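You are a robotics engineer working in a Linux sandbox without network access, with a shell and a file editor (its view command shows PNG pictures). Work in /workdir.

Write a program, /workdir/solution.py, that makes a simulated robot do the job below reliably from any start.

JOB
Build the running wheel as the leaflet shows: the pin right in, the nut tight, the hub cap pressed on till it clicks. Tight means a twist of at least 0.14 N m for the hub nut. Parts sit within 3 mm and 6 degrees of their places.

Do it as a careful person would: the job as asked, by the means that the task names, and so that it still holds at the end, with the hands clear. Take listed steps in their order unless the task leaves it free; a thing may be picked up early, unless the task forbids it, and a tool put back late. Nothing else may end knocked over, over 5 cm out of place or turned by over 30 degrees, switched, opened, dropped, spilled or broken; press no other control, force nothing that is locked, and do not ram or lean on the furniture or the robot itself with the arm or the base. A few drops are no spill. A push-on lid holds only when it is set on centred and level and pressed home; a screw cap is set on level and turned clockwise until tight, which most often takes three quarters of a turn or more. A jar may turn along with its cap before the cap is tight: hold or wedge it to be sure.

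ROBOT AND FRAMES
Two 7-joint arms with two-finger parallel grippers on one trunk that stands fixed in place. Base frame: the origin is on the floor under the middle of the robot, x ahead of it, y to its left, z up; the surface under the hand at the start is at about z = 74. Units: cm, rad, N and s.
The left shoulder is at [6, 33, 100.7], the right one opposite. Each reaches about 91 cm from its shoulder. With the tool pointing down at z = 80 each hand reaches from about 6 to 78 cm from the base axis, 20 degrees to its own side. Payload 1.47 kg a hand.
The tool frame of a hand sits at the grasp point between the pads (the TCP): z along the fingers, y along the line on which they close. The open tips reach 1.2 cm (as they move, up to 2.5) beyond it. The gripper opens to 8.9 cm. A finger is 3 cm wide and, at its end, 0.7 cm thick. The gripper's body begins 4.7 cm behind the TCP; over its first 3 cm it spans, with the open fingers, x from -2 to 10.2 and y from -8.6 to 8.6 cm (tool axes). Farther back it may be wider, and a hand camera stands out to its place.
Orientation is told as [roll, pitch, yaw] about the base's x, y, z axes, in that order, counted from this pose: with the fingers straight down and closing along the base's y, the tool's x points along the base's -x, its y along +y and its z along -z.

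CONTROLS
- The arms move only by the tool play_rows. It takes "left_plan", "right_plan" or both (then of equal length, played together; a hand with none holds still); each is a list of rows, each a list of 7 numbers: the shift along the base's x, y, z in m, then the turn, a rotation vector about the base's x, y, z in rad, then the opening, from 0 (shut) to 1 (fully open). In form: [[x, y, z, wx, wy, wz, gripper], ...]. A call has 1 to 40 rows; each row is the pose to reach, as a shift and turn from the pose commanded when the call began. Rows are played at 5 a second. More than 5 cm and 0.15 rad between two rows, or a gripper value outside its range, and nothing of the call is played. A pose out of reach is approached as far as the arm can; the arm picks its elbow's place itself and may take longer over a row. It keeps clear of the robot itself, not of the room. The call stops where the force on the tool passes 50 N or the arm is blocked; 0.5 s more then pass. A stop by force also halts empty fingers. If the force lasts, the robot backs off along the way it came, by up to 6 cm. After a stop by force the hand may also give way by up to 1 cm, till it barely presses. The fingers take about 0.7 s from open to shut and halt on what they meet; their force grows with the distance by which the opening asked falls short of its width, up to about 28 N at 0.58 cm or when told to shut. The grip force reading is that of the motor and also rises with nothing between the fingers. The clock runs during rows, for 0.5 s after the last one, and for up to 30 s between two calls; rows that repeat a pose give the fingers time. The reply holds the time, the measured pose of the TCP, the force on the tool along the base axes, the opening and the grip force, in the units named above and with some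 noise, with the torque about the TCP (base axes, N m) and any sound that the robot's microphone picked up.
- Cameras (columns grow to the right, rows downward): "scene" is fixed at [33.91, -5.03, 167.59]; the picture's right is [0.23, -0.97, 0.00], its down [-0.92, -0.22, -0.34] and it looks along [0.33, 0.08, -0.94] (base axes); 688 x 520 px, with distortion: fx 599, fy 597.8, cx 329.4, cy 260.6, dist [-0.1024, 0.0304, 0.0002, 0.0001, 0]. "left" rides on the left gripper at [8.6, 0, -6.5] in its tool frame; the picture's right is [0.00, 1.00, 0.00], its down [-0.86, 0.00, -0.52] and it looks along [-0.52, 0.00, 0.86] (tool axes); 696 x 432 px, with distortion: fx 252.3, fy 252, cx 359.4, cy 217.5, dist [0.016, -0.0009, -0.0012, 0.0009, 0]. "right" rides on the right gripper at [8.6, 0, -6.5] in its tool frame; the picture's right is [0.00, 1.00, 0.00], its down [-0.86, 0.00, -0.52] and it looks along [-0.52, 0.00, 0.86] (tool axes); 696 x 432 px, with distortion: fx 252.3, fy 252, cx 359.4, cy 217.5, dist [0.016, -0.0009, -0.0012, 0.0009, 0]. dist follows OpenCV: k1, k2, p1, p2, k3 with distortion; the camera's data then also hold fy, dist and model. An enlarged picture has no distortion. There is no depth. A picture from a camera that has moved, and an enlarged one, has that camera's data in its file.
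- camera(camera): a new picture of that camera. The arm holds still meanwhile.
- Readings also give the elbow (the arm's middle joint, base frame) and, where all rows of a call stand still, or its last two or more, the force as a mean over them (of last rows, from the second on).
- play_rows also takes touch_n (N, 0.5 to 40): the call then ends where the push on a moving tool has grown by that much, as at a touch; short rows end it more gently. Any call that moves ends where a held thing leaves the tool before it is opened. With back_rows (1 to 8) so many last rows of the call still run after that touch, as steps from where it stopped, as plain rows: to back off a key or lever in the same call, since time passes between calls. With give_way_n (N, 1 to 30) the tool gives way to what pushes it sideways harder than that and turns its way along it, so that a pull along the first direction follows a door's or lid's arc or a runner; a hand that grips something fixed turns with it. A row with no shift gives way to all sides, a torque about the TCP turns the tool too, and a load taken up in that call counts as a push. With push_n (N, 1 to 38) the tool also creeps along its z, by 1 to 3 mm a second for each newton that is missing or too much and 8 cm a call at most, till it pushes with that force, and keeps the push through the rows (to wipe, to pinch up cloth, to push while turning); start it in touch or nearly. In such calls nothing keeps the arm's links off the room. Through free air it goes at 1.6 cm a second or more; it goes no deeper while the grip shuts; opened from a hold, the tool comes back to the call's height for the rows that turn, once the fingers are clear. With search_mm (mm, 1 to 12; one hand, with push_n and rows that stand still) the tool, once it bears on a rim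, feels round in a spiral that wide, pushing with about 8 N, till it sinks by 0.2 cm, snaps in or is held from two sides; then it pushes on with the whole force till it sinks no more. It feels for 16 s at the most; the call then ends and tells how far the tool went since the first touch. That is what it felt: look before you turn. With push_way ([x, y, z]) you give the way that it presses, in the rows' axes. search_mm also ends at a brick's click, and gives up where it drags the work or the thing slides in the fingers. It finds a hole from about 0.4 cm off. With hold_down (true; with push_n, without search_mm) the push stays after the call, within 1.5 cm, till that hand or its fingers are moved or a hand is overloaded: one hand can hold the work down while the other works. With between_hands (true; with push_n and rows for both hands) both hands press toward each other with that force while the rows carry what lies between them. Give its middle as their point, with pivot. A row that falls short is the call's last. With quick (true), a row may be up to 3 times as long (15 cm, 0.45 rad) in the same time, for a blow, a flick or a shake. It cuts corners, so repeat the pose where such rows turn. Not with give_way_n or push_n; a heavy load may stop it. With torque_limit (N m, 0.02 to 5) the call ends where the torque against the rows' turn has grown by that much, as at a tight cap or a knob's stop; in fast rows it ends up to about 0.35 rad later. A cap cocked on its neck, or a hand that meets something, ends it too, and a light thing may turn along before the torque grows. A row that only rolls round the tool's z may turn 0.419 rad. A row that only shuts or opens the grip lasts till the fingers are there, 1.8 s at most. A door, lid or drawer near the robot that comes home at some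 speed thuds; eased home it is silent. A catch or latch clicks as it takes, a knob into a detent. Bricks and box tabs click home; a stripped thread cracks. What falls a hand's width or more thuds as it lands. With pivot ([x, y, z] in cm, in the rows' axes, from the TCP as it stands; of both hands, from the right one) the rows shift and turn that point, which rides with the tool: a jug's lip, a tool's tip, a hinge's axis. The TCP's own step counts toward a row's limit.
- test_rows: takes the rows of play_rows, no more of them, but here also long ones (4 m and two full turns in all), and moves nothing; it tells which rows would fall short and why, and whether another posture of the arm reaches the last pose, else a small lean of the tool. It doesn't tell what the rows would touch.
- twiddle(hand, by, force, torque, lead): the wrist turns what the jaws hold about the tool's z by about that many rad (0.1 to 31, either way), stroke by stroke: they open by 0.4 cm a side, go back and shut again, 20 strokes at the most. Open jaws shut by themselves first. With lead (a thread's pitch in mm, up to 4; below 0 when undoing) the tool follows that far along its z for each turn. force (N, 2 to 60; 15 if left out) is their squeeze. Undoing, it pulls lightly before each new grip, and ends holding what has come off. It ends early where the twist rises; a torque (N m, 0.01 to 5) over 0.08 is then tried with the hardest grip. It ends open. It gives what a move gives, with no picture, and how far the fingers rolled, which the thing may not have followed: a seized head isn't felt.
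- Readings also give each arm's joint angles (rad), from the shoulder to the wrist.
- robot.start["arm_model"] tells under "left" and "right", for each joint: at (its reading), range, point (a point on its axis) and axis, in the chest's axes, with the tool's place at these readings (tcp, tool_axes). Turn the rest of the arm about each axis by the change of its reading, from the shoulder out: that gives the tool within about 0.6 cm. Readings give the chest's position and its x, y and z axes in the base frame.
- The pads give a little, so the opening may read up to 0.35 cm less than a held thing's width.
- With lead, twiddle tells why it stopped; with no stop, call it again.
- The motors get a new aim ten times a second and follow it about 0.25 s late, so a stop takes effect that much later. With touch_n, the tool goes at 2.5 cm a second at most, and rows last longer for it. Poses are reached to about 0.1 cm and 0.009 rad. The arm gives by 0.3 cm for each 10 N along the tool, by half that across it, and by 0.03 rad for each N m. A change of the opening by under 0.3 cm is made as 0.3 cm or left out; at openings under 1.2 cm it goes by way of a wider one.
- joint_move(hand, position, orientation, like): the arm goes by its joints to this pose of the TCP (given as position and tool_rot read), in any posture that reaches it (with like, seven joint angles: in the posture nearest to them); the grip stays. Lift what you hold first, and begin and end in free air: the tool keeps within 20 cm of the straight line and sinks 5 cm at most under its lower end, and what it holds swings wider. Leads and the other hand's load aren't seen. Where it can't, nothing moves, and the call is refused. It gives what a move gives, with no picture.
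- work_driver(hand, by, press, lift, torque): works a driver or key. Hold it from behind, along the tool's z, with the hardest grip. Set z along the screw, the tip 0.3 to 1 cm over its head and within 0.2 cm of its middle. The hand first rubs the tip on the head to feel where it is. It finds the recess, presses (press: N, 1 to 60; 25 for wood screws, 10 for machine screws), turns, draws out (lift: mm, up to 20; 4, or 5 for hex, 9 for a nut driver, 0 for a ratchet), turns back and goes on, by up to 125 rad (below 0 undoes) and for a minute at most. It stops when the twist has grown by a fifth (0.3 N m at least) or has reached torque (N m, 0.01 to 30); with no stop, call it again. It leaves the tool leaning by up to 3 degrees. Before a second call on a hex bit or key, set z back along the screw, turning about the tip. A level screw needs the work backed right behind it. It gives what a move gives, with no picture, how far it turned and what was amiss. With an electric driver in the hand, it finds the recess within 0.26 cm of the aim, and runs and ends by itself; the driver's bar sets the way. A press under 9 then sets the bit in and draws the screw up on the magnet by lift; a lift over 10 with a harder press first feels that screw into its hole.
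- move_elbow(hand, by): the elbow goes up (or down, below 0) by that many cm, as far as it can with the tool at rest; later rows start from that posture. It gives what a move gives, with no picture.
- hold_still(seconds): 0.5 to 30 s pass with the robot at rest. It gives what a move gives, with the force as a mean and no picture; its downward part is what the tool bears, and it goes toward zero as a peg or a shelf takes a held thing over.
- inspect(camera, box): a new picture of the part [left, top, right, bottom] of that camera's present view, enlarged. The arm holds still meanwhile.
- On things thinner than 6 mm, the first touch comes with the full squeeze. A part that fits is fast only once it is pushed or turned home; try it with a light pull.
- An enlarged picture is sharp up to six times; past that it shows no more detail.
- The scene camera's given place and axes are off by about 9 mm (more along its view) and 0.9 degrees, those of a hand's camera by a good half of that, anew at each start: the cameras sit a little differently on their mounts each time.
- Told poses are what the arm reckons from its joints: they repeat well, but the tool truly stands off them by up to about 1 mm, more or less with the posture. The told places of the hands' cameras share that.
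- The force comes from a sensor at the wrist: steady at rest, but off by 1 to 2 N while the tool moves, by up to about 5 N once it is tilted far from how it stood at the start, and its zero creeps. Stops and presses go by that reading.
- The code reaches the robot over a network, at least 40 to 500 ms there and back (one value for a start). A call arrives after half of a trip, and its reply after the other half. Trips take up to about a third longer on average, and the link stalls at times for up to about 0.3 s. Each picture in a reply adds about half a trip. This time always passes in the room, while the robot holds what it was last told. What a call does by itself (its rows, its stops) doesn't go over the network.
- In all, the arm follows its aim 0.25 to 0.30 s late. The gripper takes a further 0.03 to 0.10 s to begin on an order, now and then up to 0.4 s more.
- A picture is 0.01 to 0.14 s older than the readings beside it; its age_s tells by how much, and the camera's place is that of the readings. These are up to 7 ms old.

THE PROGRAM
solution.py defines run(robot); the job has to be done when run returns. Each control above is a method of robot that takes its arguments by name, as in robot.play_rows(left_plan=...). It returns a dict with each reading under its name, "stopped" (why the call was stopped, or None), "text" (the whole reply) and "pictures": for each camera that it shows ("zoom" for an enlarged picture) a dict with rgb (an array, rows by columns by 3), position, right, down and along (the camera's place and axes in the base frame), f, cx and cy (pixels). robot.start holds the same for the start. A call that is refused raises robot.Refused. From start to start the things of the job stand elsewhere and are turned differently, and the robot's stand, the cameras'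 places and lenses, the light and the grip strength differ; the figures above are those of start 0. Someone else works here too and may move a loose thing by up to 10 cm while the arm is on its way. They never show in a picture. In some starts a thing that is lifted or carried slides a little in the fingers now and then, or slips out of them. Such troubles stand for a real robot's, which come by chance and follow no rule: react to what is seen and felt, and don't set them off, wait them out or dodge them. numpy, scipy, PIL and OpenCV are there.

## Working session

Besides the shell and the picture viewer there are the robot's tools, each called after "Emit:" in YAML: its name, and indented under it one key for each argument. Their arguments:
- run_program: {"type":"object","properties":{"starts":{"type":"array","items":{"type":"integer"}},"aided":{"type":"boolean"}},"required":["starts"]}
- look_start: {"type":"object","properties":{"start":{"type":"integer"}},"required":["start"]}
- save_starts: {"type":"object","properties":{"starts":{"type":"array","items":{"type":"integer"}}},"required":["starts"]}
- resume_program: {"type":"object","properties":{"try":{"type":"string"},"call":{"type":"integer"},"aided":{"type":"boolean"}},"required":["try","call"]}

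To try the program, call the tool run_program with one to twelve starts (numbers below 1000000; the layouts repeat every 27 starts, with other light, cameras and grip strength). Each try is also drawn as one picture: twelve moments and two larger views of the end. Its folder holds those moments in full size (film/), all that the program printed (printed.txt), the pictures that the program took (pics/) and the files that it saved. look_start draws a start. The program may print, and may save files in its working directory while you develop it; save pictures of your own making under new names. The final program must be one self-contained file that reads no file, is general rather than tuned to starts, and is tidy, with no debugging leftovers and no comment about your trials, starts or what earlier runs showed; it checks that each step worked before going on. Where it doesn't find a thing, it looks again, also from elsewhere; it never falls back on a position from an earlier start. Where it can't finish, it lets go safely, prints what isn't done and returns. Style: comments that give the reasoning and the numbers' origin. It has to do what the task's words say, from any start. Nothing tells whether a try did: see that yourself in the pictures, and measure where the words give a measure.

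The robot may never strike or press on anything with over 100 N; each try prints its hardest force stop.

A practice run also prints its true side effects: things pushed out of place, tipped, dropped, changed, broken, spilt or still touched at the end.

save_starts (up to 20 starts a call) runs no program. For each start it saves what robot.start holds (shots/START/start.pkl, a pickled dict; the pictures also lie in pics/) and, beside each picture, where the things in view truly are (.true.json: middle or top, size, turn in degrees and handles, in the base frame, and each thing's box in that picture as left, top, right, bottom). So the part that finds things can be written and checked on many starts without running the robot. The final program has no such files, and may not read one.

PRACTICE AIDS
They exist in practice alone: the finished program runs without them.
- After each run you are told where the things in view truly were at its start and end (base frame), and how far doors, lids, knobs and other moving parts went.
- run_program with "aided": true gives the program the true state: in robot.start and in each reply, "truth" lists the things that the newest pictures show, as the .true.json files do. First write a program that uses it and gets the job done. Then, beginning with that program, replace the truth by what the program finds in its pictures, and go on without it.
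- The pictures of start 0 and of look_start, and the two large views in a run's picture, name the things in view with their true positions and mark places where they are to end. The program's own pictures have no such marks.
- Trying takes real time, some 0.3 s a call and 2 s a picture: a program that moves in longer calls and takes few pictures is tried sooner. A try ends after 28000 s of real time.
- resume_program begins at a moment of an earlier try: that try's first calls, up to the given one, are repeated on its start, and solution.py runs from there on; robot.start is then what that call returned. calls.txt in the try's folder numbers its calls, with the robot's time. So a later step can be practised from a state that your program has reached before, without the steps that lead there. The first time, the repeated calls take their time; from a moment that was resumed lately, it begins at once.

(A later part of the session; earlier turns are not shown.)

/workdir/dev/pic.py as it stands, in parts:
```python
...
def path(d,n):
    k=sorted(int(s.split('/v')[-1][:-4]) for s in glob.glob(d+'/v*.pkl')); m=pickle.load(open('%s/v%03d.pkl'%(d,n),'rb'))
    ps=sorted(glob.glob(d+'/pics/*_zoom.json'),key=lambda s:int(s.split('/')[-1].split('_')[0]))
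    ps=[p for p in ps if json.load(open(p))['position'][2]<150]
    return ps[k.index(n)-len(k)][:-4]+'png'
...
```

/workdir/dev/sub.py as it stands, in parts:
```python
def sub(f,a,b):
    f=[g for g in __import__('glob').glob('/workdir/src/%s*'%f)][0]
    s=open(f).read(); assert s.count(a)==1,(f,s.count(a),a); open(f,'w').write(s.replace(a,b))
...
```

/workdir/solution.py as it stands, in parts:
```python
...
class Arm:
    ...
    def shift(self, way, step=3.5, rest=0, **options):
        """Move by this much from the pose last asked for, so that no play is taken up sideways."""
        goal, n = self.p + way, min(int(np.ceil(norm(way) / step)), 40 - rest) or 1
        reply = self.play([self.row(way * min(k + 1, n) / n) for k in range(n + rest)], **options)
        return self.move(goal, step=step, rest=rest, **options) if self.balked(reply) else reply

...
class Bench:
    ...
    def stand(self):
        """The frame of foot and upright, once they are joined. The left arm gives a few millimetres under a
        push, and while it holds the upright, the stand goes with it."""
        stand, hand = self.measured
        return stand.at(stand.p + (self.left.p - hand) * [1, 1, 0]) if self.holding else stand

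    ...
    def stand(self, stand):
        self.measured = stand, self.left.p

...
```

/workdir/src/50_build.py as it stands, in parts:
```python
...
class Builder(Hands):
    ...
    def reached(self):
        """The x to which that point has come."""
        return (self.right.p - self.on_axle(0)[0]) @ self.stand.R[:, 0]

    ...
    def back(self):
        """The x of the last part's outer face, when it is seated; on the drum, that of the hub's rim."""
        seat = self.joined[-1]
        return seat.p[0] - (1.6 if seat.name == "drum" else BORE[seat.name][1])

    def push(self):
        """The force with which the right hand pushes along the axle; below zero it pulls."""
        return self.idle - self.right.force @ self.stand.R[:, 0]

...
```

```bash
cd /workdir; sed -n 1,260p src/50_build.py
```

```text
# ---------------------------------------------------------------- the leaflet's steps

ON_AXLE = turn(Y, -90)                      # axes of a round part on the axle, in the stand's frame
# The left hand's pose on the upright: set back so that the drum clears it, and leaning a little for reach.
STEADY_AT, STEADY_AXES = np.array([FACE + 2.0, 0, 15.1]), leaning(0, 4)
PIN_AXES = leaning(-90, -26)                # the right hand's, beside the socket
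ASTRIDE = 1.2       # an opening that passes the 0.8 cm axle and bears on the narrowest ring
ROUND = [(1, 0), (-1, 0), (0, 1), (0, -1), (1, 1), (-1, -1), (1, -1), (-1, 1)]


class Builder(Hands):
    foot = None     # as it was seen together with the pin
    idle = 0.0      # what the right wrist reads along the axle with nothing touched; it is off by up to 5 N there

    def aim(self, place, nominal):
        """The right tool's pose, near the axes `nominal`, that brings its load to the pose `place`."""
        load = self.right.load
        R = swing(nominal @ load.R[:, 2], place.R[:, 2]) @ nominal
        return place.p - R @ load.p, R

    def draw_back(self, way, step=2):
        self.right.shift(self.stand.R @ np.array(way, float), step)

    def fetch(self, shape):
        """Get a part into the right hand, held as it has to be fitted. One that lies on its side, out of reach
        or hemmed in is first moved to a free spot."""
        for _ in range(6):
            if self.right.load is not None:
                return
            thing = self.find(shape)
            plan = self.plan_grip(self.right, thing, fitting_grips(thing))
            if plan and self.stand and not self.holding:
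                self.steady()
                plan = self.plan_grip(self.right, thing, fitting_grips(thing))
            if plan:
                self.take(self.right, thing, plan)
            else:
                self.relocate(thing)
        raise Trouble("the %s could not be brought into a pose to grip" % shape.name)

    # Steps 1 and 2.

    def sight_socket(self, foot):
        """With the upright hovering over the socket, the left camera sees both at once, so that its own
        errors drop out of the way from one to the other."""
        arm = self.right
        views = [self.peer(self.left, foot.point(0, 2.5, SOCKET_TOP + 0.8), 9, 28,
                           [leaning(yaw, lean) for yaw in yaws for lean in (60, 70)], foot)
                 for yaws in ((-90, -82), (-60, -68))]
        self.park(self.left)
        moved = []
        for thing, side, sweep in (arm.held(), 1.8, [1, 0.4, 1.2]), (foot, SOCKET_SIDE, [0.8, 0.8, 0.4]):
            expected = HOLE.at([0, side, PIN_HEIGHT], turn(X, -90)).carried(thing.p, thing.R)
            hole, share = expected.fit(views, [0.6, 0.4, 0.4, 0, 0, 0], sweep=sweep, reaches=(6, 4, 3))
            dbg('hole', thing.name, hole.p, hole.p - expected.p, share)  #DBG
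            if share < SURE:
                raise Trouble("the %s was not seen where it should be" % thing.name)
            moved.append(thing.at(thing.p + hole.p - expected.p))
        arm.load = moved[0].within(arm.p, arm.R)
        return self.update(foot, moved[1])

    def within_reach(self, foot):
        """Whether the left hand can hold the upright there, and the right one work beside the socket."""
        poses = [(self.left, STEADY_AT + 2.5 * Z, STEADY_AXES),
                 (self.right, (0, -13, 12.5), PIN_AXES), (self.right, (0, -6, 4), PIN_AXES)]
        return all(arm.posture(foot.point(*place), foot.R @ R) is not None for arm, place, R in poses)

    def raise_upright(self):
        arm = self.right
        if arm.load is None:
            # What lies close behind the foot would be hard to get at once the upright stands.
            for thing in self.lying("spacer") + self.lying("nut") + self.lying("cap"):
                if any(foot.distance(thing.p) < 6 and thing.p[0] > foot.p[0] for foot in self.lying("foot")):
                    self.relocate(self.find(thing))
        foot = self.find(FOOT, self.left)
        self.fetch(UPRIGHT)
        self.use(arm)
        R = foot.R @ arm.load.R.T
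        self.go(arm, foot.point(0, 0, SOCKET_TOP + 5) - R @ arm.load.p, R)
        self.check_load(arm)
        R = foot.R @ arm.load.R.T
        arm.move(foot.point(0, 0, SOCKET_TOP + 1.5) - R @ arm.load.p, R, step=1.5, rest=2, touch_n=6)
        foot = self.sight_socket(foot)
        R = foot.R @ arm.load.R.T
        # The upright's chamfers forgive about a millimetre; a miss lands on the socket's rim and is tried aside.
        for x, y in [(0, 0)] + ROUND:
            p = foot.point(0.13 * x, 0.13 * y, 0) - R @ arm.load.p
            arm.settle(p + (SOCKET_TOP + 0.5) * Z, R, step=0.5)
            arm.shift(-(SOCKET_TOP + 0.7) * Z, 0.3, touch_n=8)
            dbg('socket', x, y, arm.p - p, arm.force)  #DBG
            if arm.p[2] - p[2] < 0.5:
                break
            arm.move(p + (SOCKET_TOP + 1.2) * Z, R, step=0.5)
        else:
            raise Trouble("the upright did not go into the socket")
        # The foot is loose. Where a hand would not reach its work there, the stand is slid a little nearer.
        slides = (distance * turn(Z, yaw) @ X for distance in range(9) for yaw in (180, 160, 200, 140, 220))
        slide = next((way for way in slides if self.within_reach(foot.at(foot.p + way))), np.zeros(3))
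        if slide.any():
            arm.shift(0.25 * Z)
            arm.shift(slide + 0.7 * unit(slide), 0.4, touch_n=15)
        dbg('slid', slide)  #DBG
        self.update(foot)
        self.stand, self.joined = foot.at(arm.held().p * [1, 1, 0] + foot.p[2] * Z), [FOOT, UPRIGHT]
        arm.load = None
        arm.jaws(6, 3)
        self.draw_back([-12, 0, 1])

    # The left hand keeps the loose stand from sliding and tipping while parts are pushed on.

    def level_foot(self):
        """The upright has a degree of play in its socket; the foot's 1 cm plate lies flat on the board."""
        return FOOT.at(self.stand.p * [1, 1, 0] + (TABLE_Z + BOARD_TOP + 1) * Z, turn(Z, heading(self.stand.R[:, 0])))

    def find_stand(self):
        """Foot and upright from above, on the left hand's way to them. If they have been moved, from higher up."""
        def fit(view, sweep, yaws):
            foot = self.level_foot()
            fits = [STAND.at(foot.p, turn(Z, yaw) @ foot.R).fit([view], [1, 1, 0.03, 0.3, 0.3, 4], self.built()[2:],
                                                               sweep=[sweep, sweep, 0], reaches=(16, 9, 5, 3)) for yaw in yaws]
            stand, share = max(fits, key=lambda fit: fit[0].merit([view], fit[1]))
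            dbg_found('steady', UPRIGHT.at(stand.p, stand.R), share)  #DBG
            if share > FAIR:
                self.stand = stand
            return share > FAIR

        above = [0, 1, 10] if any(part.name == "drum" for part in self.joined) else [-3, 1, 7]
        for lean in 20, 35, 5:
            self.go(self.left, self.stand.point(*STEADY_AT) + above, self.stand.R @ STEADY_AXES)
            if fit(self.left.zoom(self.stand.point(-1, 0, 9), 15), 2, (0, -6, 6)):
                return
            fit(self.look(self.left, self.stand.point(-3, 0, 6), 32, 36, lean), 11, range(-30, 31, 10))
        raise Trouble("the stand was not found")

    def steady(self, force=6):
        """Pressed down hard, the foot would stick while the top gives, and the stand would tip; 6 N let it follow."""
        arm, fresh = self.left, not self.holding
        if fresh:
            self.park(self.right)
            if arm.load is not None:
                self.set_down(arm)
            arm.jaws(6)
            self.find_stand()
            p, R = self.stand.point(*STEADY_AT), self.stand.R @ STEADY_AXES
            arm.move(p + max(2.5, arm.p[2] - p[2] - 4.5) * Z, R)
            if not arm.settle(p, R, 0.06, step=1, touch_n=10)["stopped"] or norm(arm.p - p) < 0.5:
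                arm.jaws(0, 2)
            self.stand, self.holding = self.stand, force
            if abs(arm.opening - 3.5) > 0.35:
                self.let_go()
                raise Trouble("the left hand did not get hold of the upright")
        if fresh or self.holding != force:
            self.holding = force
            arm.play([arm.row()] * 8, push_n=force, push_way=[0, 0, -1], hold_down=True)
            dbg('held', arm.force)  #DBG
        if fresh:
            self.sight_stand()

    def sight_stand(self):
        """Foot and upright, from two sides with the right camera; this gives the axle's direction."""
        arm, views = self.right, []
        for offset in (-16, -9, 1), (-17, 2, -2):
            self.go(arm, self.stand.point(*offset) + (AXLE_HEIGHT + 1) * Z, self.stand.R @ LEVEL)
            views.append(arm.zoom(self.stand.point(-3, 0, 10), 13))
        others = [self.left.hand()] + self.built()[:1] + self.built()[2:]
        stand, share = UPRIGHT.at(self.stand.p, self.stand.R).fit(views, [1, 1, 0.2, 1, 2, 3], others, sweep=[1, 1, 0])
        dbg_found('stand', stand, share); dbg('   ', np.degrees(rotvec(stand.R)))  #DBG
        if share > SURE:
            self.stand = stand
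        if arm.load is None:
            self.feel_tip()
            self.fingers_to(AXLE_TIP - 7, 4.5)
            self.sight_tip()
            self.draw_back([-7, 0, 0])

    # Step 3.

    def insert_pin(self):
        arm = self.right
        self.fetch(PIN)
        self.steady(15)         # the pin is pushed low down, where only the foot's friction holds against it
        foot = self.level_foot()
        home = PIN.at([0, -SOCKET_SIDE - 1, PIN_HEIGHT], turn(X, 90))

        def pose(out):
            """The tool's pose with the pin that far from home."""
            return self.aim(home.at(home.p - out * Y).carried(foot.p, foot.R), foot.R @ PIN_AXES)

        # The hole is seen once over the pin's head, and once beside its tip.
        self.go(arm, pose(8.5)[0] + 8.5 * Z, pose(8.5)[1])
        views = [arm.zoom(foot.point(0, -SOCKET_SIDE, PIN_HEIGHT), 5)]
        for attempt, rise in enumerate((0, 0, 0.25, -0.25)):      # the pin's pitch is what is seen least well
            arm.move(pose(7.6)[0] - 0.2 * Z, pose(7.6)[1], step=1.5, touch_n=8)
            views.append(arm.zoom(foot.point(0, -SOCKET_SIDE - 3, PIN_HEIGHT), 7))
            self.check_load(arm, views[-1])
            expected = HOLE.at([0, -SOCKET_SIDE, PIN_HEIGHT], turn(X, 90)).carried(foot.p, foot.R)
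            hole, share = expected.fit(views[-1 if attempt else 0:], [0.5, 0.1 if attempt else 0.4, 0.2, 0, 0, 0],
                                       sweep=[0.8, 0.5 * (not attempt), 0.4], reaches=(6, 4, 3))
            dbg('hole', hole.p, hole.p - expected.p, share)  #DBG
            if share < THERE:
                raise Trouble("the pin's hole was not seen")
            foot = foot.at(foot.p + hole.p - expected.p)
            arm.settle(pose(6.6)[0] + rise * Z, pose(6.6)[1], step=0.5)
            arm.shift(6.0 * foot.R[:, 1], 0.3, touch_n=6)
            out = (home.carried(foot.p, foot.R).p - arm.held().p) @ foot.R[:, 1]
            dbg('pin out', out, arm.force)  #DBG
            if out < 1.4:
                break
        else:
            arm.move(*pose(9), step=0.5)
            raise Trouble("the pin did not go into its hole")
        self.joined.append(home)
        self.foot, arm.load = foot, None
        arm.jaws(2.8, 2)

    def push_pin(self):
        """The fingers stood out past the pin's head, so the last bit is pushed with their shut tips."""
        arm, foot, home = self.right, self.foot, self.joined[2]
        R, inward = foot.R @ PIN_AXES, foot.R[:, 1]
        touching = foot.point(0, -SOCKET_SIDE - 2, PIN_HEIGHT + 0.2) - R @ [-1.45, 0, fingertips(0)]
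        if norm(arm.p - touching) > 5:
            self.go(arm, touching - 3 * inward + 6 * Z, R)
        arm.move(touching - 2 * inward, R, step=1)
        arm.jaws(0, 2)
        for force in 10, 18, 26:
            arm.shift(((touching - arm.p) @ inward + 0.05 * force) * inward, 0.2, touch_n=force)
            out = (touching - arm.p) @ inward
            dbg('pin pushed', out, arm.force)  #DBG
            if out < 0.3:
                break
        arm.shift(-3 * inward + Z, 1)
        arm.jaws(5)
        _, share = home.carried(foot.p, foot.R).fit([arm.zoom(foot.point(*home.p), 6)], [0.1, 1, 0.03, 0, 0, 0],
                                                    [foot], axes=foot.R, sweep=[0, 1.5, 0])
        dbg('pin seen', share)  #DBG
        arm.shift(-3 * inward + 8 * Z)
        if share < THERE:
            self.joined.pop()
            raise Trouble("the pin is not in its hole")
        if out > 0.3:
            raise Trouble("the pin stands %.0f mm out" % (10 * out))

    # Steps 4 to 11.

    def seat(self, shape):
        """Where a part belongs on the axle, in the stand's frame: against the parts that are on it already."""
        x = FACE - sum(np.ptp(BORE[part.name]) for part in self.joined[3:])
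        return shape.at([x + BORE[shape.name][0], 0, AXLE_HEIGHT], ON_AXLE)

    def on_axle(self, x):
        """The right tool's pose with the mouth of its load's bore, or else its fingertips, at x on the axle."""
        arm = self.right
        if arm.load is None:
            return self.stand.point(x - fingertips(arm.opening), 0, AXLE_HEIGHT), self.stand.R @ LEVEL
        place = arm.load.at([x + BORE[arm.load.name][0], 0, AXLE_HEIGHT], ON_AXLE)
        return self.aim(place.carried(self.stand.p, self.stand.R), self.stand.R @ LEVEL)

    def reached(self):
```

```bash
cd /workdir; sed -n 261,470p src/50_build.py; cat src/60_run.py; cat dev/dbg.py
```

```text
        """The x to which that point has come."""
        return (self.right.p - self.on_axle(0)[0]) @ self.stand.R[:, 0]

    def advance(self, x, force, step=0.2):
        """Along the axle to x, or till the push has grown to that force. Returns how far short it ended."""
        self.right.shift((x - self.reached()) * self.stand.R[:, 0], step, touch_n=force)
        dbg('advance', x, force, 'short', x - self.reached(), self.right.force)  #DBG
        return x - self.reached()

    def sight_tip(self):
        """The axle's tip is seen nearly end on, and then together with the load, so that what error there is
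        in the camera's place is the same for both."""
        arm, views = self.right, []
        p, R = self.on_axle(AXLE_TIP - 7)
        self.go(arm, p - 3 * Z, R)
        views.append(arm.zoom(self.stand.point(AXLE_TIP + 0.5, 0, AXLE_HEIGHT), 5))
        gap = 1.0 + (0 if arm.load is None else 1.15 * arm.load.solids[0].radii[0])        # the camera looks past its rim
        arm.move(*self.on_axle(AXLE_TIP - gap), step=2)
        views.append(arm.zoom(self.stand.point(AXLE_TIP - gap / 2 - 0.2, 0, AXLE_HEIGHT), 5))
        if arm.load is not None:
            self.check_load(arm, views[1])
        end, share = AXLE_END.at(self.stand.p, self.stand.R).fit(views, [0.2, 0.3, 0.3, 0, 0, 0], self.built()[3:],
                                                                 sweep=[0, 0.2, 0.2], reaches=(8, 5, 3))
        dbg('tip', end.p - self.stand.p, share, end.point(AXLE_TIP, 0, AXLE_HEIGHT))  #DBG
        if share < THERE:
            raise Trouble("the axle's tip was not seen")
        self.stand = self.stand.at(end.p)

    def feel_tip(self):
        """Touch the axle's tip with the shut fingers: that tells its x, which pictures from ahead hardly do."""
        self.fingers_to(AXLE_TIP - 1, 0)
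        error = 1.3 - self.advance(AXLE_TIP + 1.3, 3)
        self.stand = self.stand.at(self.stand.point(error, 0, 0))

    def fingers_to(self, x, opening, **options):
        """Bring the empty right hand's fingertips straight back to x on the axle, and set their opening there."""
        arm = self.right
        if norm(across(arm.p - self.on_axle(x)[0], self.stand.R[:, 0])) > 2:
            self.go(arm, *self.on_axle(AXLE_TIP - 7))
        elif self.reached() > x + 0.1:
            self.draw_back([x - self.reached(), 0, 0], 1)
        if abs(arm.grip - opening) > 0.01:
            arm.jaws(opening, 2)
        if not arm.settle(*self.on_axle(x), within=0.08, tries=2, step=1.5, **options)["stopped"] and x < AXLE_TIP:
            self.idle = arm.force @ self.stand.R[:, 0]

    def gauge(self):
        """How far the last part stands short of its seat, felt with the fingertips astride the axle.
        A part that slides freely is pushed home by it."""
        self.feel_tip()
        self.fingers_to(AXLE_TIP - 0.6, ASTRIDE)
        return self.advance(self.back() + 0.7, 5) - 0.7

    def back(self):
        """The x of the last part's outer face, when it is seated; on the drum, that of the hub's rim."""
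        seat = self.joined[-1]
        return seat.p[0] - (1.6 if seat.name == "drum" else BORE[seat.name][1])

    def push(self):
        """The force with which the right hand pushes along the axle; below zero it pulls."""
        return self.idle - self.right.force @ self.stand.R[:, 0]

    def press(self, angles, force):
        """Push along the axle, and meanwhile roll the right hand about it through these angles. The wrist is
        near the clockwise end of its range here, so none of them may lead further that way than LEVEL."""
        arm, along, push_n = self.right, self.stand.R[:, 0], float(np.clip(force - self.idle, 1, 38))
        if arm.load is None:
            return arm.play([arm.row(spin=roll * arm.R[:, 2]) for roll in angles], push_n=push_n)
        return arm.play([arm.row(spin=roll * along) for roll in angles], push_n=push_n,
                        push_way=along.tolist(), pivot=(arm.held().p - arm.p).tolist())

    def wring(self, goal, force):
        """Push on to x = goal while twisting to and fro. A bearing grips the axle with some 25 N, about all
        that the pads hold; when it turns, most of that friction lies round the axle, and less moves it along."""
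        arm = self.right
        stroke = -(np.r_[1:4, 2:-1:-1] * 0.4 if arm.load is None else np.r_[1:7, 5:-1:-1] * 0.14)
        for _ in range(8):
            before = self.reached()
            stopped = self.press([*stroke, *stroke, 0], force)["stopped"]
            dbg('wring', force, before - AXLE_TIP, self.reached() - AXLE_TIP, 'goal', goal - AXLE_TIP, arm.force, arm.opening, self.left.p, stopped); trr(self,'bearing','drum','washer')  #DBG
            if stopped or self.reached() > goal or self.reached() < before + 0.12:
                break

    def enter(self, shape, depth):
        """Fetch a part and bring it at least that far onto the axle. If it meets the tip, feel round for the bore."""
        arm = self.right
        self.fetch(shape)
        self.steady()
        if shape is DRUM:       # it hides the tip, which was sighted when the left hand took hold
            self.go(arm, *self.on_axle(AXLE_TIP - 4))
            self.check_load(arm)
        else:
            self.sight_tip()
        arm.settle(*self.on_axle(AXLE_TIP - 0.5), step=0.5)
        self.idle = arm.force @ self.stand.R[:, 0]
        save(self, 's_%s%d' % (shape.name, len(self.joined)))  #DBG
        self.advance(AXLE_TIP + depth + 0.5, 4)
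        remedies = [lambda: arm.play([arm.row()] * 2, push_n=max(8 - self.idle, 3), search_mm=4,
                                     push_way=self.stand.R[:, 0].tolist())]
        if shape is BEARING:
            remedies = [lambda: self.wring(AXLE_TIP + depth, 15), *remedies, lambda: self.wring(AXLE_TIP + depth, 21)]
        for remedy in remedies:
            if self.reached() < AXLE_TIP + depth and arm.opening > 0.2:
                remedy()
                dbg('remedy', self.reached() - AXLE_TIP, arm.force)  #DBG
        if self.reached() < AXLE_TIP + depth or arm.opening < 0.2:
            self.draw_back([AXLE_TIP - 1.5 - self.reached(), 0, 0], 0.5)
            raise Trouble("the %s did not go on the axle" % shape.name)

    def release(self):
        """Let go of the part on the axle, easing off the push first so that the arm does not spring forward."""
        arm = self.right
        if self.push() > 4:
            self.draw_back([-0.05 * self.push(), 0, 0])       # both arms together give 0.05 cm for each newton
        self.joined.append(self.seat(arm.load))
        arm.load = None
        arm.jaws(arm.opening + 0.9, 2)

    def slide_on(self, shape):
        goal = self.seat(shape).p[0] - BORE[shape.name][0]
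        self.enter(shape, 1.1)
        # The fingers stand out ahead of a small part, so they carry it to a centimetre from its seat.
        if shape is DRUM:
            self.advance(goal + 0.5, 10, 0.3)
        elif shape is BEARING:
            for force in 17, 22:
                if self.reached() < goal - 1.4:
                    self.wring(goal - 1.4, force)
        elif self.reached() < goal - 1.2:
            self.advance(goal - 0.9, 10, 0.4)
        self.release()

    def push_home(self):
        for force in 17, 22, 27, None:
            short = self.gauge()
            dbg('home', self.joined[-1].name, short, self.left.p); trr(self,'bearing','drum','washer','spacer')  #DBG
            if short < 0.2 or force is None:
                break
            self.wring(self.back() + 0.02 * force, force)       # the pads give that much
        self.draw_back([AXLE_TIP - 8 - self.reached(), 0, 0], 1.5)
        if short > 0.45:        # less than that the nut draws up
            raise Trouble("the %s stands %.0f mm short of its seat" % (self.joined[-1].name, 10 * short))

    def start_nut(self):
        """The nut slides freely up to the thread. There it is turned back, then on, without letting go;
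        a light pull tells whether it has taken."""
        arm, goal = self.right, self.seat(NUT).p[0] - BORE["nut"][0]
        self.enter(NUT, 0.45)
        turns = np.arange(1, 33) * 0.14
        for force in 5, 9:
            self.advance(goal + 0.5, 3, 0.15)
            self.press(-turns, 3)
            dbg('back', self.reached() - AXLE_TIP, arm.force); trr(self,'nut','washer')  #DBG
            self.press([*turns, turns[-1]], force)
            dbg('on', self.reached() - AXLE_TIP, arm.force); trr(self,'nut','washer')  #DBG
            arm.shift(-(0.05 * force + 0.45) * self.stand.R[:, 0], 0.15, rest=3)
            dbg('pull', self.reached() - AXLE_TIP, self.push()); trr(self,'nut','washer')  #DBG
            if self.push() < -3:
                arm.shift(0.45 * self.stand.R[:, 0])
                return self.release()
        self.draw_back([AXLE_TIP - 1.5 - self.reached(), 0, 0], 0.5)
        raise Trouble("the nut did not take the thread")

    def tighten(self):
        """Run the nut up its thread of 1.25 mm pitch to 0.2 N m, well over the 0.14 asked for."""
        arm = self.right
        short = self.gauge()
        dbg('nut short', short)  #DBG
        self.fingers_to(self.back() - short - 0.5, 3.8)
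        self.fingers_to(self.back() - short + 1.0, 3.8, touch_n=8)
        for _ in range(8):
            reply = arm.read(self.robot.twiddle(hand="right", by=31, force=15, torque=0.2, lead=1.25))
            dbg('twiddle', self.reached() - AXLE_TIP, arm.opening, reply['stopped']); trr(self,'nut','washer')  #DBG
            if reply["stopped"] or self.reached() > self.back() + 1.6:
                break
        arm.grip = arm.opening
        nut_test(self)  #DBG
        short = self.gauge()
        dbg('nut home', short)  #DBG
        self.draw_back([AXLE_TIP - 8 - self.reached(), 0, 0], 1.5)
        if "torque asked for" not in str(reply["stopped"]) or short > 0.3:
            raise Trouble("the nut is not tight")

    def set_cap(self):
        """Push the cap on as hard as the pads allow."""
        arm = self.right
        arm.clicks = 0
        self.enter(CAP, 0.4)
        for force in 12, 18, 24:
            if not arm.clicks:
                self.press([0] * 6, force)
                dbg('cap', force, self.reached() - AXLE_TIP, arm.force, self.left.p, self.left.force, arm.clicks); trr(self,'nut','cap','upright')  #DBG
        self.release()

    def press_cap(self):
        """If it has not clicked yet, press on its nose with the shut fingers."""
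        arm = self.right
        if not arm.clicks:
            self.fingers_to(self.back() - 1.2, 0)
            dbg('nose', self.advance(self.back() + 0.7, 4) - 0.7)  #DBG
        for force in 18, 24, 28, 32, 35, 38:
            if not arm.clicks:
                self.press([0] * 7, force)
                dbg('press', force, self.reached() - self.back(), arm.force, self.left.p, self.left.force, arm.clicks); trr(self,'nut','cap','upright')  #DBG
        while not arm.clicks and 30 < self.push() < 41 and self.reached() < self.back() + 1:
            arm.shift(0.12 * self.stand.R[:, 0], rest=4)        # push_n ends at 38 N; each such step adds about 3 N
        self.draw_back([-2, 0, 0], 0.4)
        self.draw_back([-7, 0, 0])
        if not arm.clicks:
            raise Trouble("the cap did not click")


# ---------------------------------------------------------------- the job

def leaflet(b):
    """The leaflet's steps: what is to be done, how its part gets there, and how it is brought home and checked."""
    rings = [("the %s on the axle" % shape.name, functools.partial(b.slide_on, shape), b.push_home)
             for shape in (WASHER, SPACER, BEARING, DRUM, BEARING, WASHER)]
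    return [("the upright in the foot", b.raise_upright, lambda: None), ("the pin right in", b.insert_pin, b.push_pin),
            *rings, ("the nut tight", b.start_nut, b.tighten), ("the hub cap clicked on", b.set_cap, b.press_cap)]


def attempt(b, step):
    """Try a step up to ten times. If it fails twice running, part and stand are found and gripped anew."""
    for count in range(10):
        try:
            return step()
        except (Trouble, b.robot.Refused) as trouble:
            dbg('TROUBLE', trouble)  #DBG
            reason = str(trouble)
        with contextlib.suppress(Trouble, b.robot.Refused):
            b.recover()
            if count % 2 and b.right.load is not None:
                b.set_down(b.right)
                b.let_go()
    raise Trouble(reason)


def run(robot):
    robot = Counted(robot)  #DBG
    b = Builder(robot)
    work(b)  #DBG
def work(b, first=0):  #DBG
    steps = leaflet(b)

    def next_step():
        _, bring, finish = steps[0]
        if len(b.joined) + len(steps) < 12:     # the wheel has eleven parts, and this one is not on yet
            bring()
        finish()

    try:
        del steps[:first]  #DBG
        if not first:  #DBG
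          attempt(b, b.survey)  #DBG2
        while steps:
            attempt(b, next_step)
            del steps[0]
            save(b, 's%d' % (10 - len(steps)))  #DBG
            if len(steps) == DBG.get('stop'): break  #DBG
    except Trouble as trouble:
        print("Stopped: %s. Not done: %s." % (trouble, "; ".join(step[0] for step in steps)))
    finally:
        for action in b.recover, lambda: b.right.load and b.set_down(b.right), lambda: b.park(b.right), b.let_go:
            with contextlib.suppress(Trouble, b.robot.Refused):
                action()


# ---- dev hooks
import pickle, os, sys, time, traceback, warnings
warnings.filterwarnings('ignore')
np.set_printoptions(precision=2, suppress=True, linewidth=200)
DBG=dict(n=0,on=True,truth=None,calls=0,log=None,views=[])
def dbg(*a):
    s=' '.join(('%.2f'%x if isinstance(x,float) else str(x)) for x in a)
    if DBG.get('echo'): print(s)
    else:
        with open('log.txt','a') as f: f.write('[%s] %s\n'%(DBG.get('rob') and DBG['rob'].n,s))
def dbg_reply(arm,r):
    if r.get('truth'): DBG['truth']=r['truth']
    if DBG.get('rob') is None: return
    t=[l for l in r['text'].split('\n') if not l.startswith(('left_','right_','chest','time','left joints','right joints','stops so'))]; L=' Lp%s LF%s'%(np.array(r['left_position']),np.array(r['left_wrist_force'])) if arm.side=='right' else ''
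    with open('moves.txt','a') as f: f.write('[%d] %.1f %s p%s z%s y%s op %.2f F%s T%s q%s el%s %s\n'%(DBG['rob'].n,r['time'],arm.side[0],arm.p,arm.R[:,2],arm.R[:,1],arm.opening,arm.force,np.array(r[arm.side+'_torque']),arm.q,r[arm.side+'_elbow'],L+' | '.join(t)))
def dbg_view(arm,v):
    if DBG.get('rob') is None: return
    v.n=DBG['rob'].n
    pickle.dump(dict(side=arm.side,p=arm.p,R=arm.R,op=arm.opening,C=v.C,Rc=v.R,f=v.f,c=v.c,dist=v.dist,screens=[(t.name,t.p,t.R) for t in v.screens]),open('v%03d.pkl'%v.n,'wb'))
def dbg_draw(parts,gamma=.7):
    ims={}
    for view,image,E in parts:
        if view not in ims: ims[view]=np.ascontiguousarray((255*np.clip(view.rgb[...,::-1]/255,0,1)**gamma).astype(np.uint8))
        for u in view.pixel(E[:,0]): cv2.circle(ims[view],tuple(np.round(np.clip(u,-9999,9999)*8).astype(int)),9,(255,0,255),-1,cv2.LINE_AA,3)
    return ims
def dbg_fit(views,edges,pose,share):
    parts=[(v,None,edges(v,*pose)) for v in views]
    DBG['last']=parts
    if DBG.get('rob') is None: return
    for v,im in dbg_draw(parts).items():
        n=getattr(v,'n',0)
        if share>=DBG.setdefault('best',{}).get(n,-1):
            DBG['best'][n]=share
            cv2.putText(im,'%d %.2f'%(n,share),(5,22),0,.7,(0,255,255),2); cv2.imwrite('f%03d.jpg'%n,im)
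class Counted:
    def __init__(s,robot,n=0): s._r=robot; s.n=n; s.start=robot.start; s.Refused=robot.Refused; DBG['rob']=s
    def __getattr__(s,k):
        f=getattr(s._r,k)
        def g(**kw):
            t0=time.time(); r=f(**kw); s.n+=1; DBG['dt']=(t0-DBG.get('t',t0),time.time()-t0); DBG['t']=time.time(); open('wall.txt','a').write('%d %s %.1f %.1f %s %s\n'%(s.n,k,*DBG['dt'],r.get('time'),time.strftime('%H:%M:%S')))
            if r.get('truth'): DBG['truth']=r['truth']
            return r
        return g
def truth(name): return [t for t in DBG['truth'] if t['name']==name]
def load_view(d,n):
    import glob
    m=pickle.load(open('%s/v%03d.pkl'%(d,n),'rb')); k=sorted(glob.glob(d+'/v*.pkl'),key=lambda s:int(s.split('/v')[-1][:-4])); ps=sorted(glob.glob(d+'/pics/*_zoom.png'),key=lambda s:int(s.split('/')[-1].split('_')[0])); f=ps[k.index('%s/v%03d.pkl'%(d,n))-len(k)]
    v=View(dict(rgb=cv2.imread(f)[...,::-1],f=m['f'][0],fy=m['f'][1],cx=m['c'][0],cy=m['c'][1],dist=m['dist']),m['C'],m['Rc']); v.m=m; v.n=n
    sh={t.name:t for t in [WASHER,SPACER,BEARING,NUT,CAP,PIN,DRUM,UPRIGHT]}; sh['fingers']=Thing('fingers',hand_shape(round(10*m['op']))[0].solids[:4])
    v.screens=[sh[k].at(p,R) for k,p,R in m.get('screens',[('fingers',m['p'],m['R'])])]
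    return v
def dbg_mask(name,mask): DBG['mask']=mask
def true_pose_err(th):
    T=[t for t in (DBG['truth'] or []) if th.name in t['name'].split()[-1]]
    if not T: return ''
    c={'pin':(0,0,-3.1),'foot':(-4,0,1.2),'upright':(-3.2,0,7.3),'drum':(0,0,3.1)}.get(th.name,(0,0,0)); c=th.point(*c)
    t=min(T,key=lambda t:norm(c-t['centre'])); return 'err %s (true tilt %s yaw %s)'%(c-t['centre'],t.get('tilt'),t.get('yaw'))
def dbg_found(what,th,share):
    a=th.R[:,2]; dbg(what,th.name,th.p,'tilt %.1f yaw %.1f'%(angle(a,Z),np.degrees(np.arctan2(*((a if angle(a,Z)>10 else th.R[:,0])[1::-1])))),'share',share,true_pose_err(th))
def dbg_things(ts): dbg('survey',' '.join('%s(%.0f,%.0f)'%(t.name,*t.p[:2]) for t in ts))
def dbg_load(arm,seen,share,n):
    a=seen.within(arm.p,arm.R); dbg('load',a.name,a.p,'moved',a.p-arm.load.p,'turned',np.degrees(rotvec(a.R@arm.load.R.T)),'share',share,'op',arm.opening,'n',n)
```

```bash
cd /workdir; python3 - <<'E'
import sys; sys.path.insert(0,'dev')
from sub import sub
sub('50','''        while not arm.clicks and 30 < self.push() < 41 and self.reached() < self.back() + 1:
            arm.shift(0.12 * self.stand.R[:, 0], rest=4)        # push_n ends at 38 N; each such step adds about 3 N
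''','''        for _ in range(4):      # push_n ends at 38 N; each such step adds about 3 N
            if not arm.clicks and 30 < self.push() < 41:
                arm.shift(0.12 * self.stand.R[:, 0], rest=4)
''')
E
python3 build.py dev/e5.py dev/e9.py && python3 -c "
import solution; print('ok', solution.run)"; grep -n "for _ in range(4):      # push_n" src/50_build.py; cp -r src /tmp/src_039
```

```text
ok <function run at 0x7fcbc1aacd60>
465:        for _ in range(4):      # push_n ends at 38 N; each such step adds about 3 N
```

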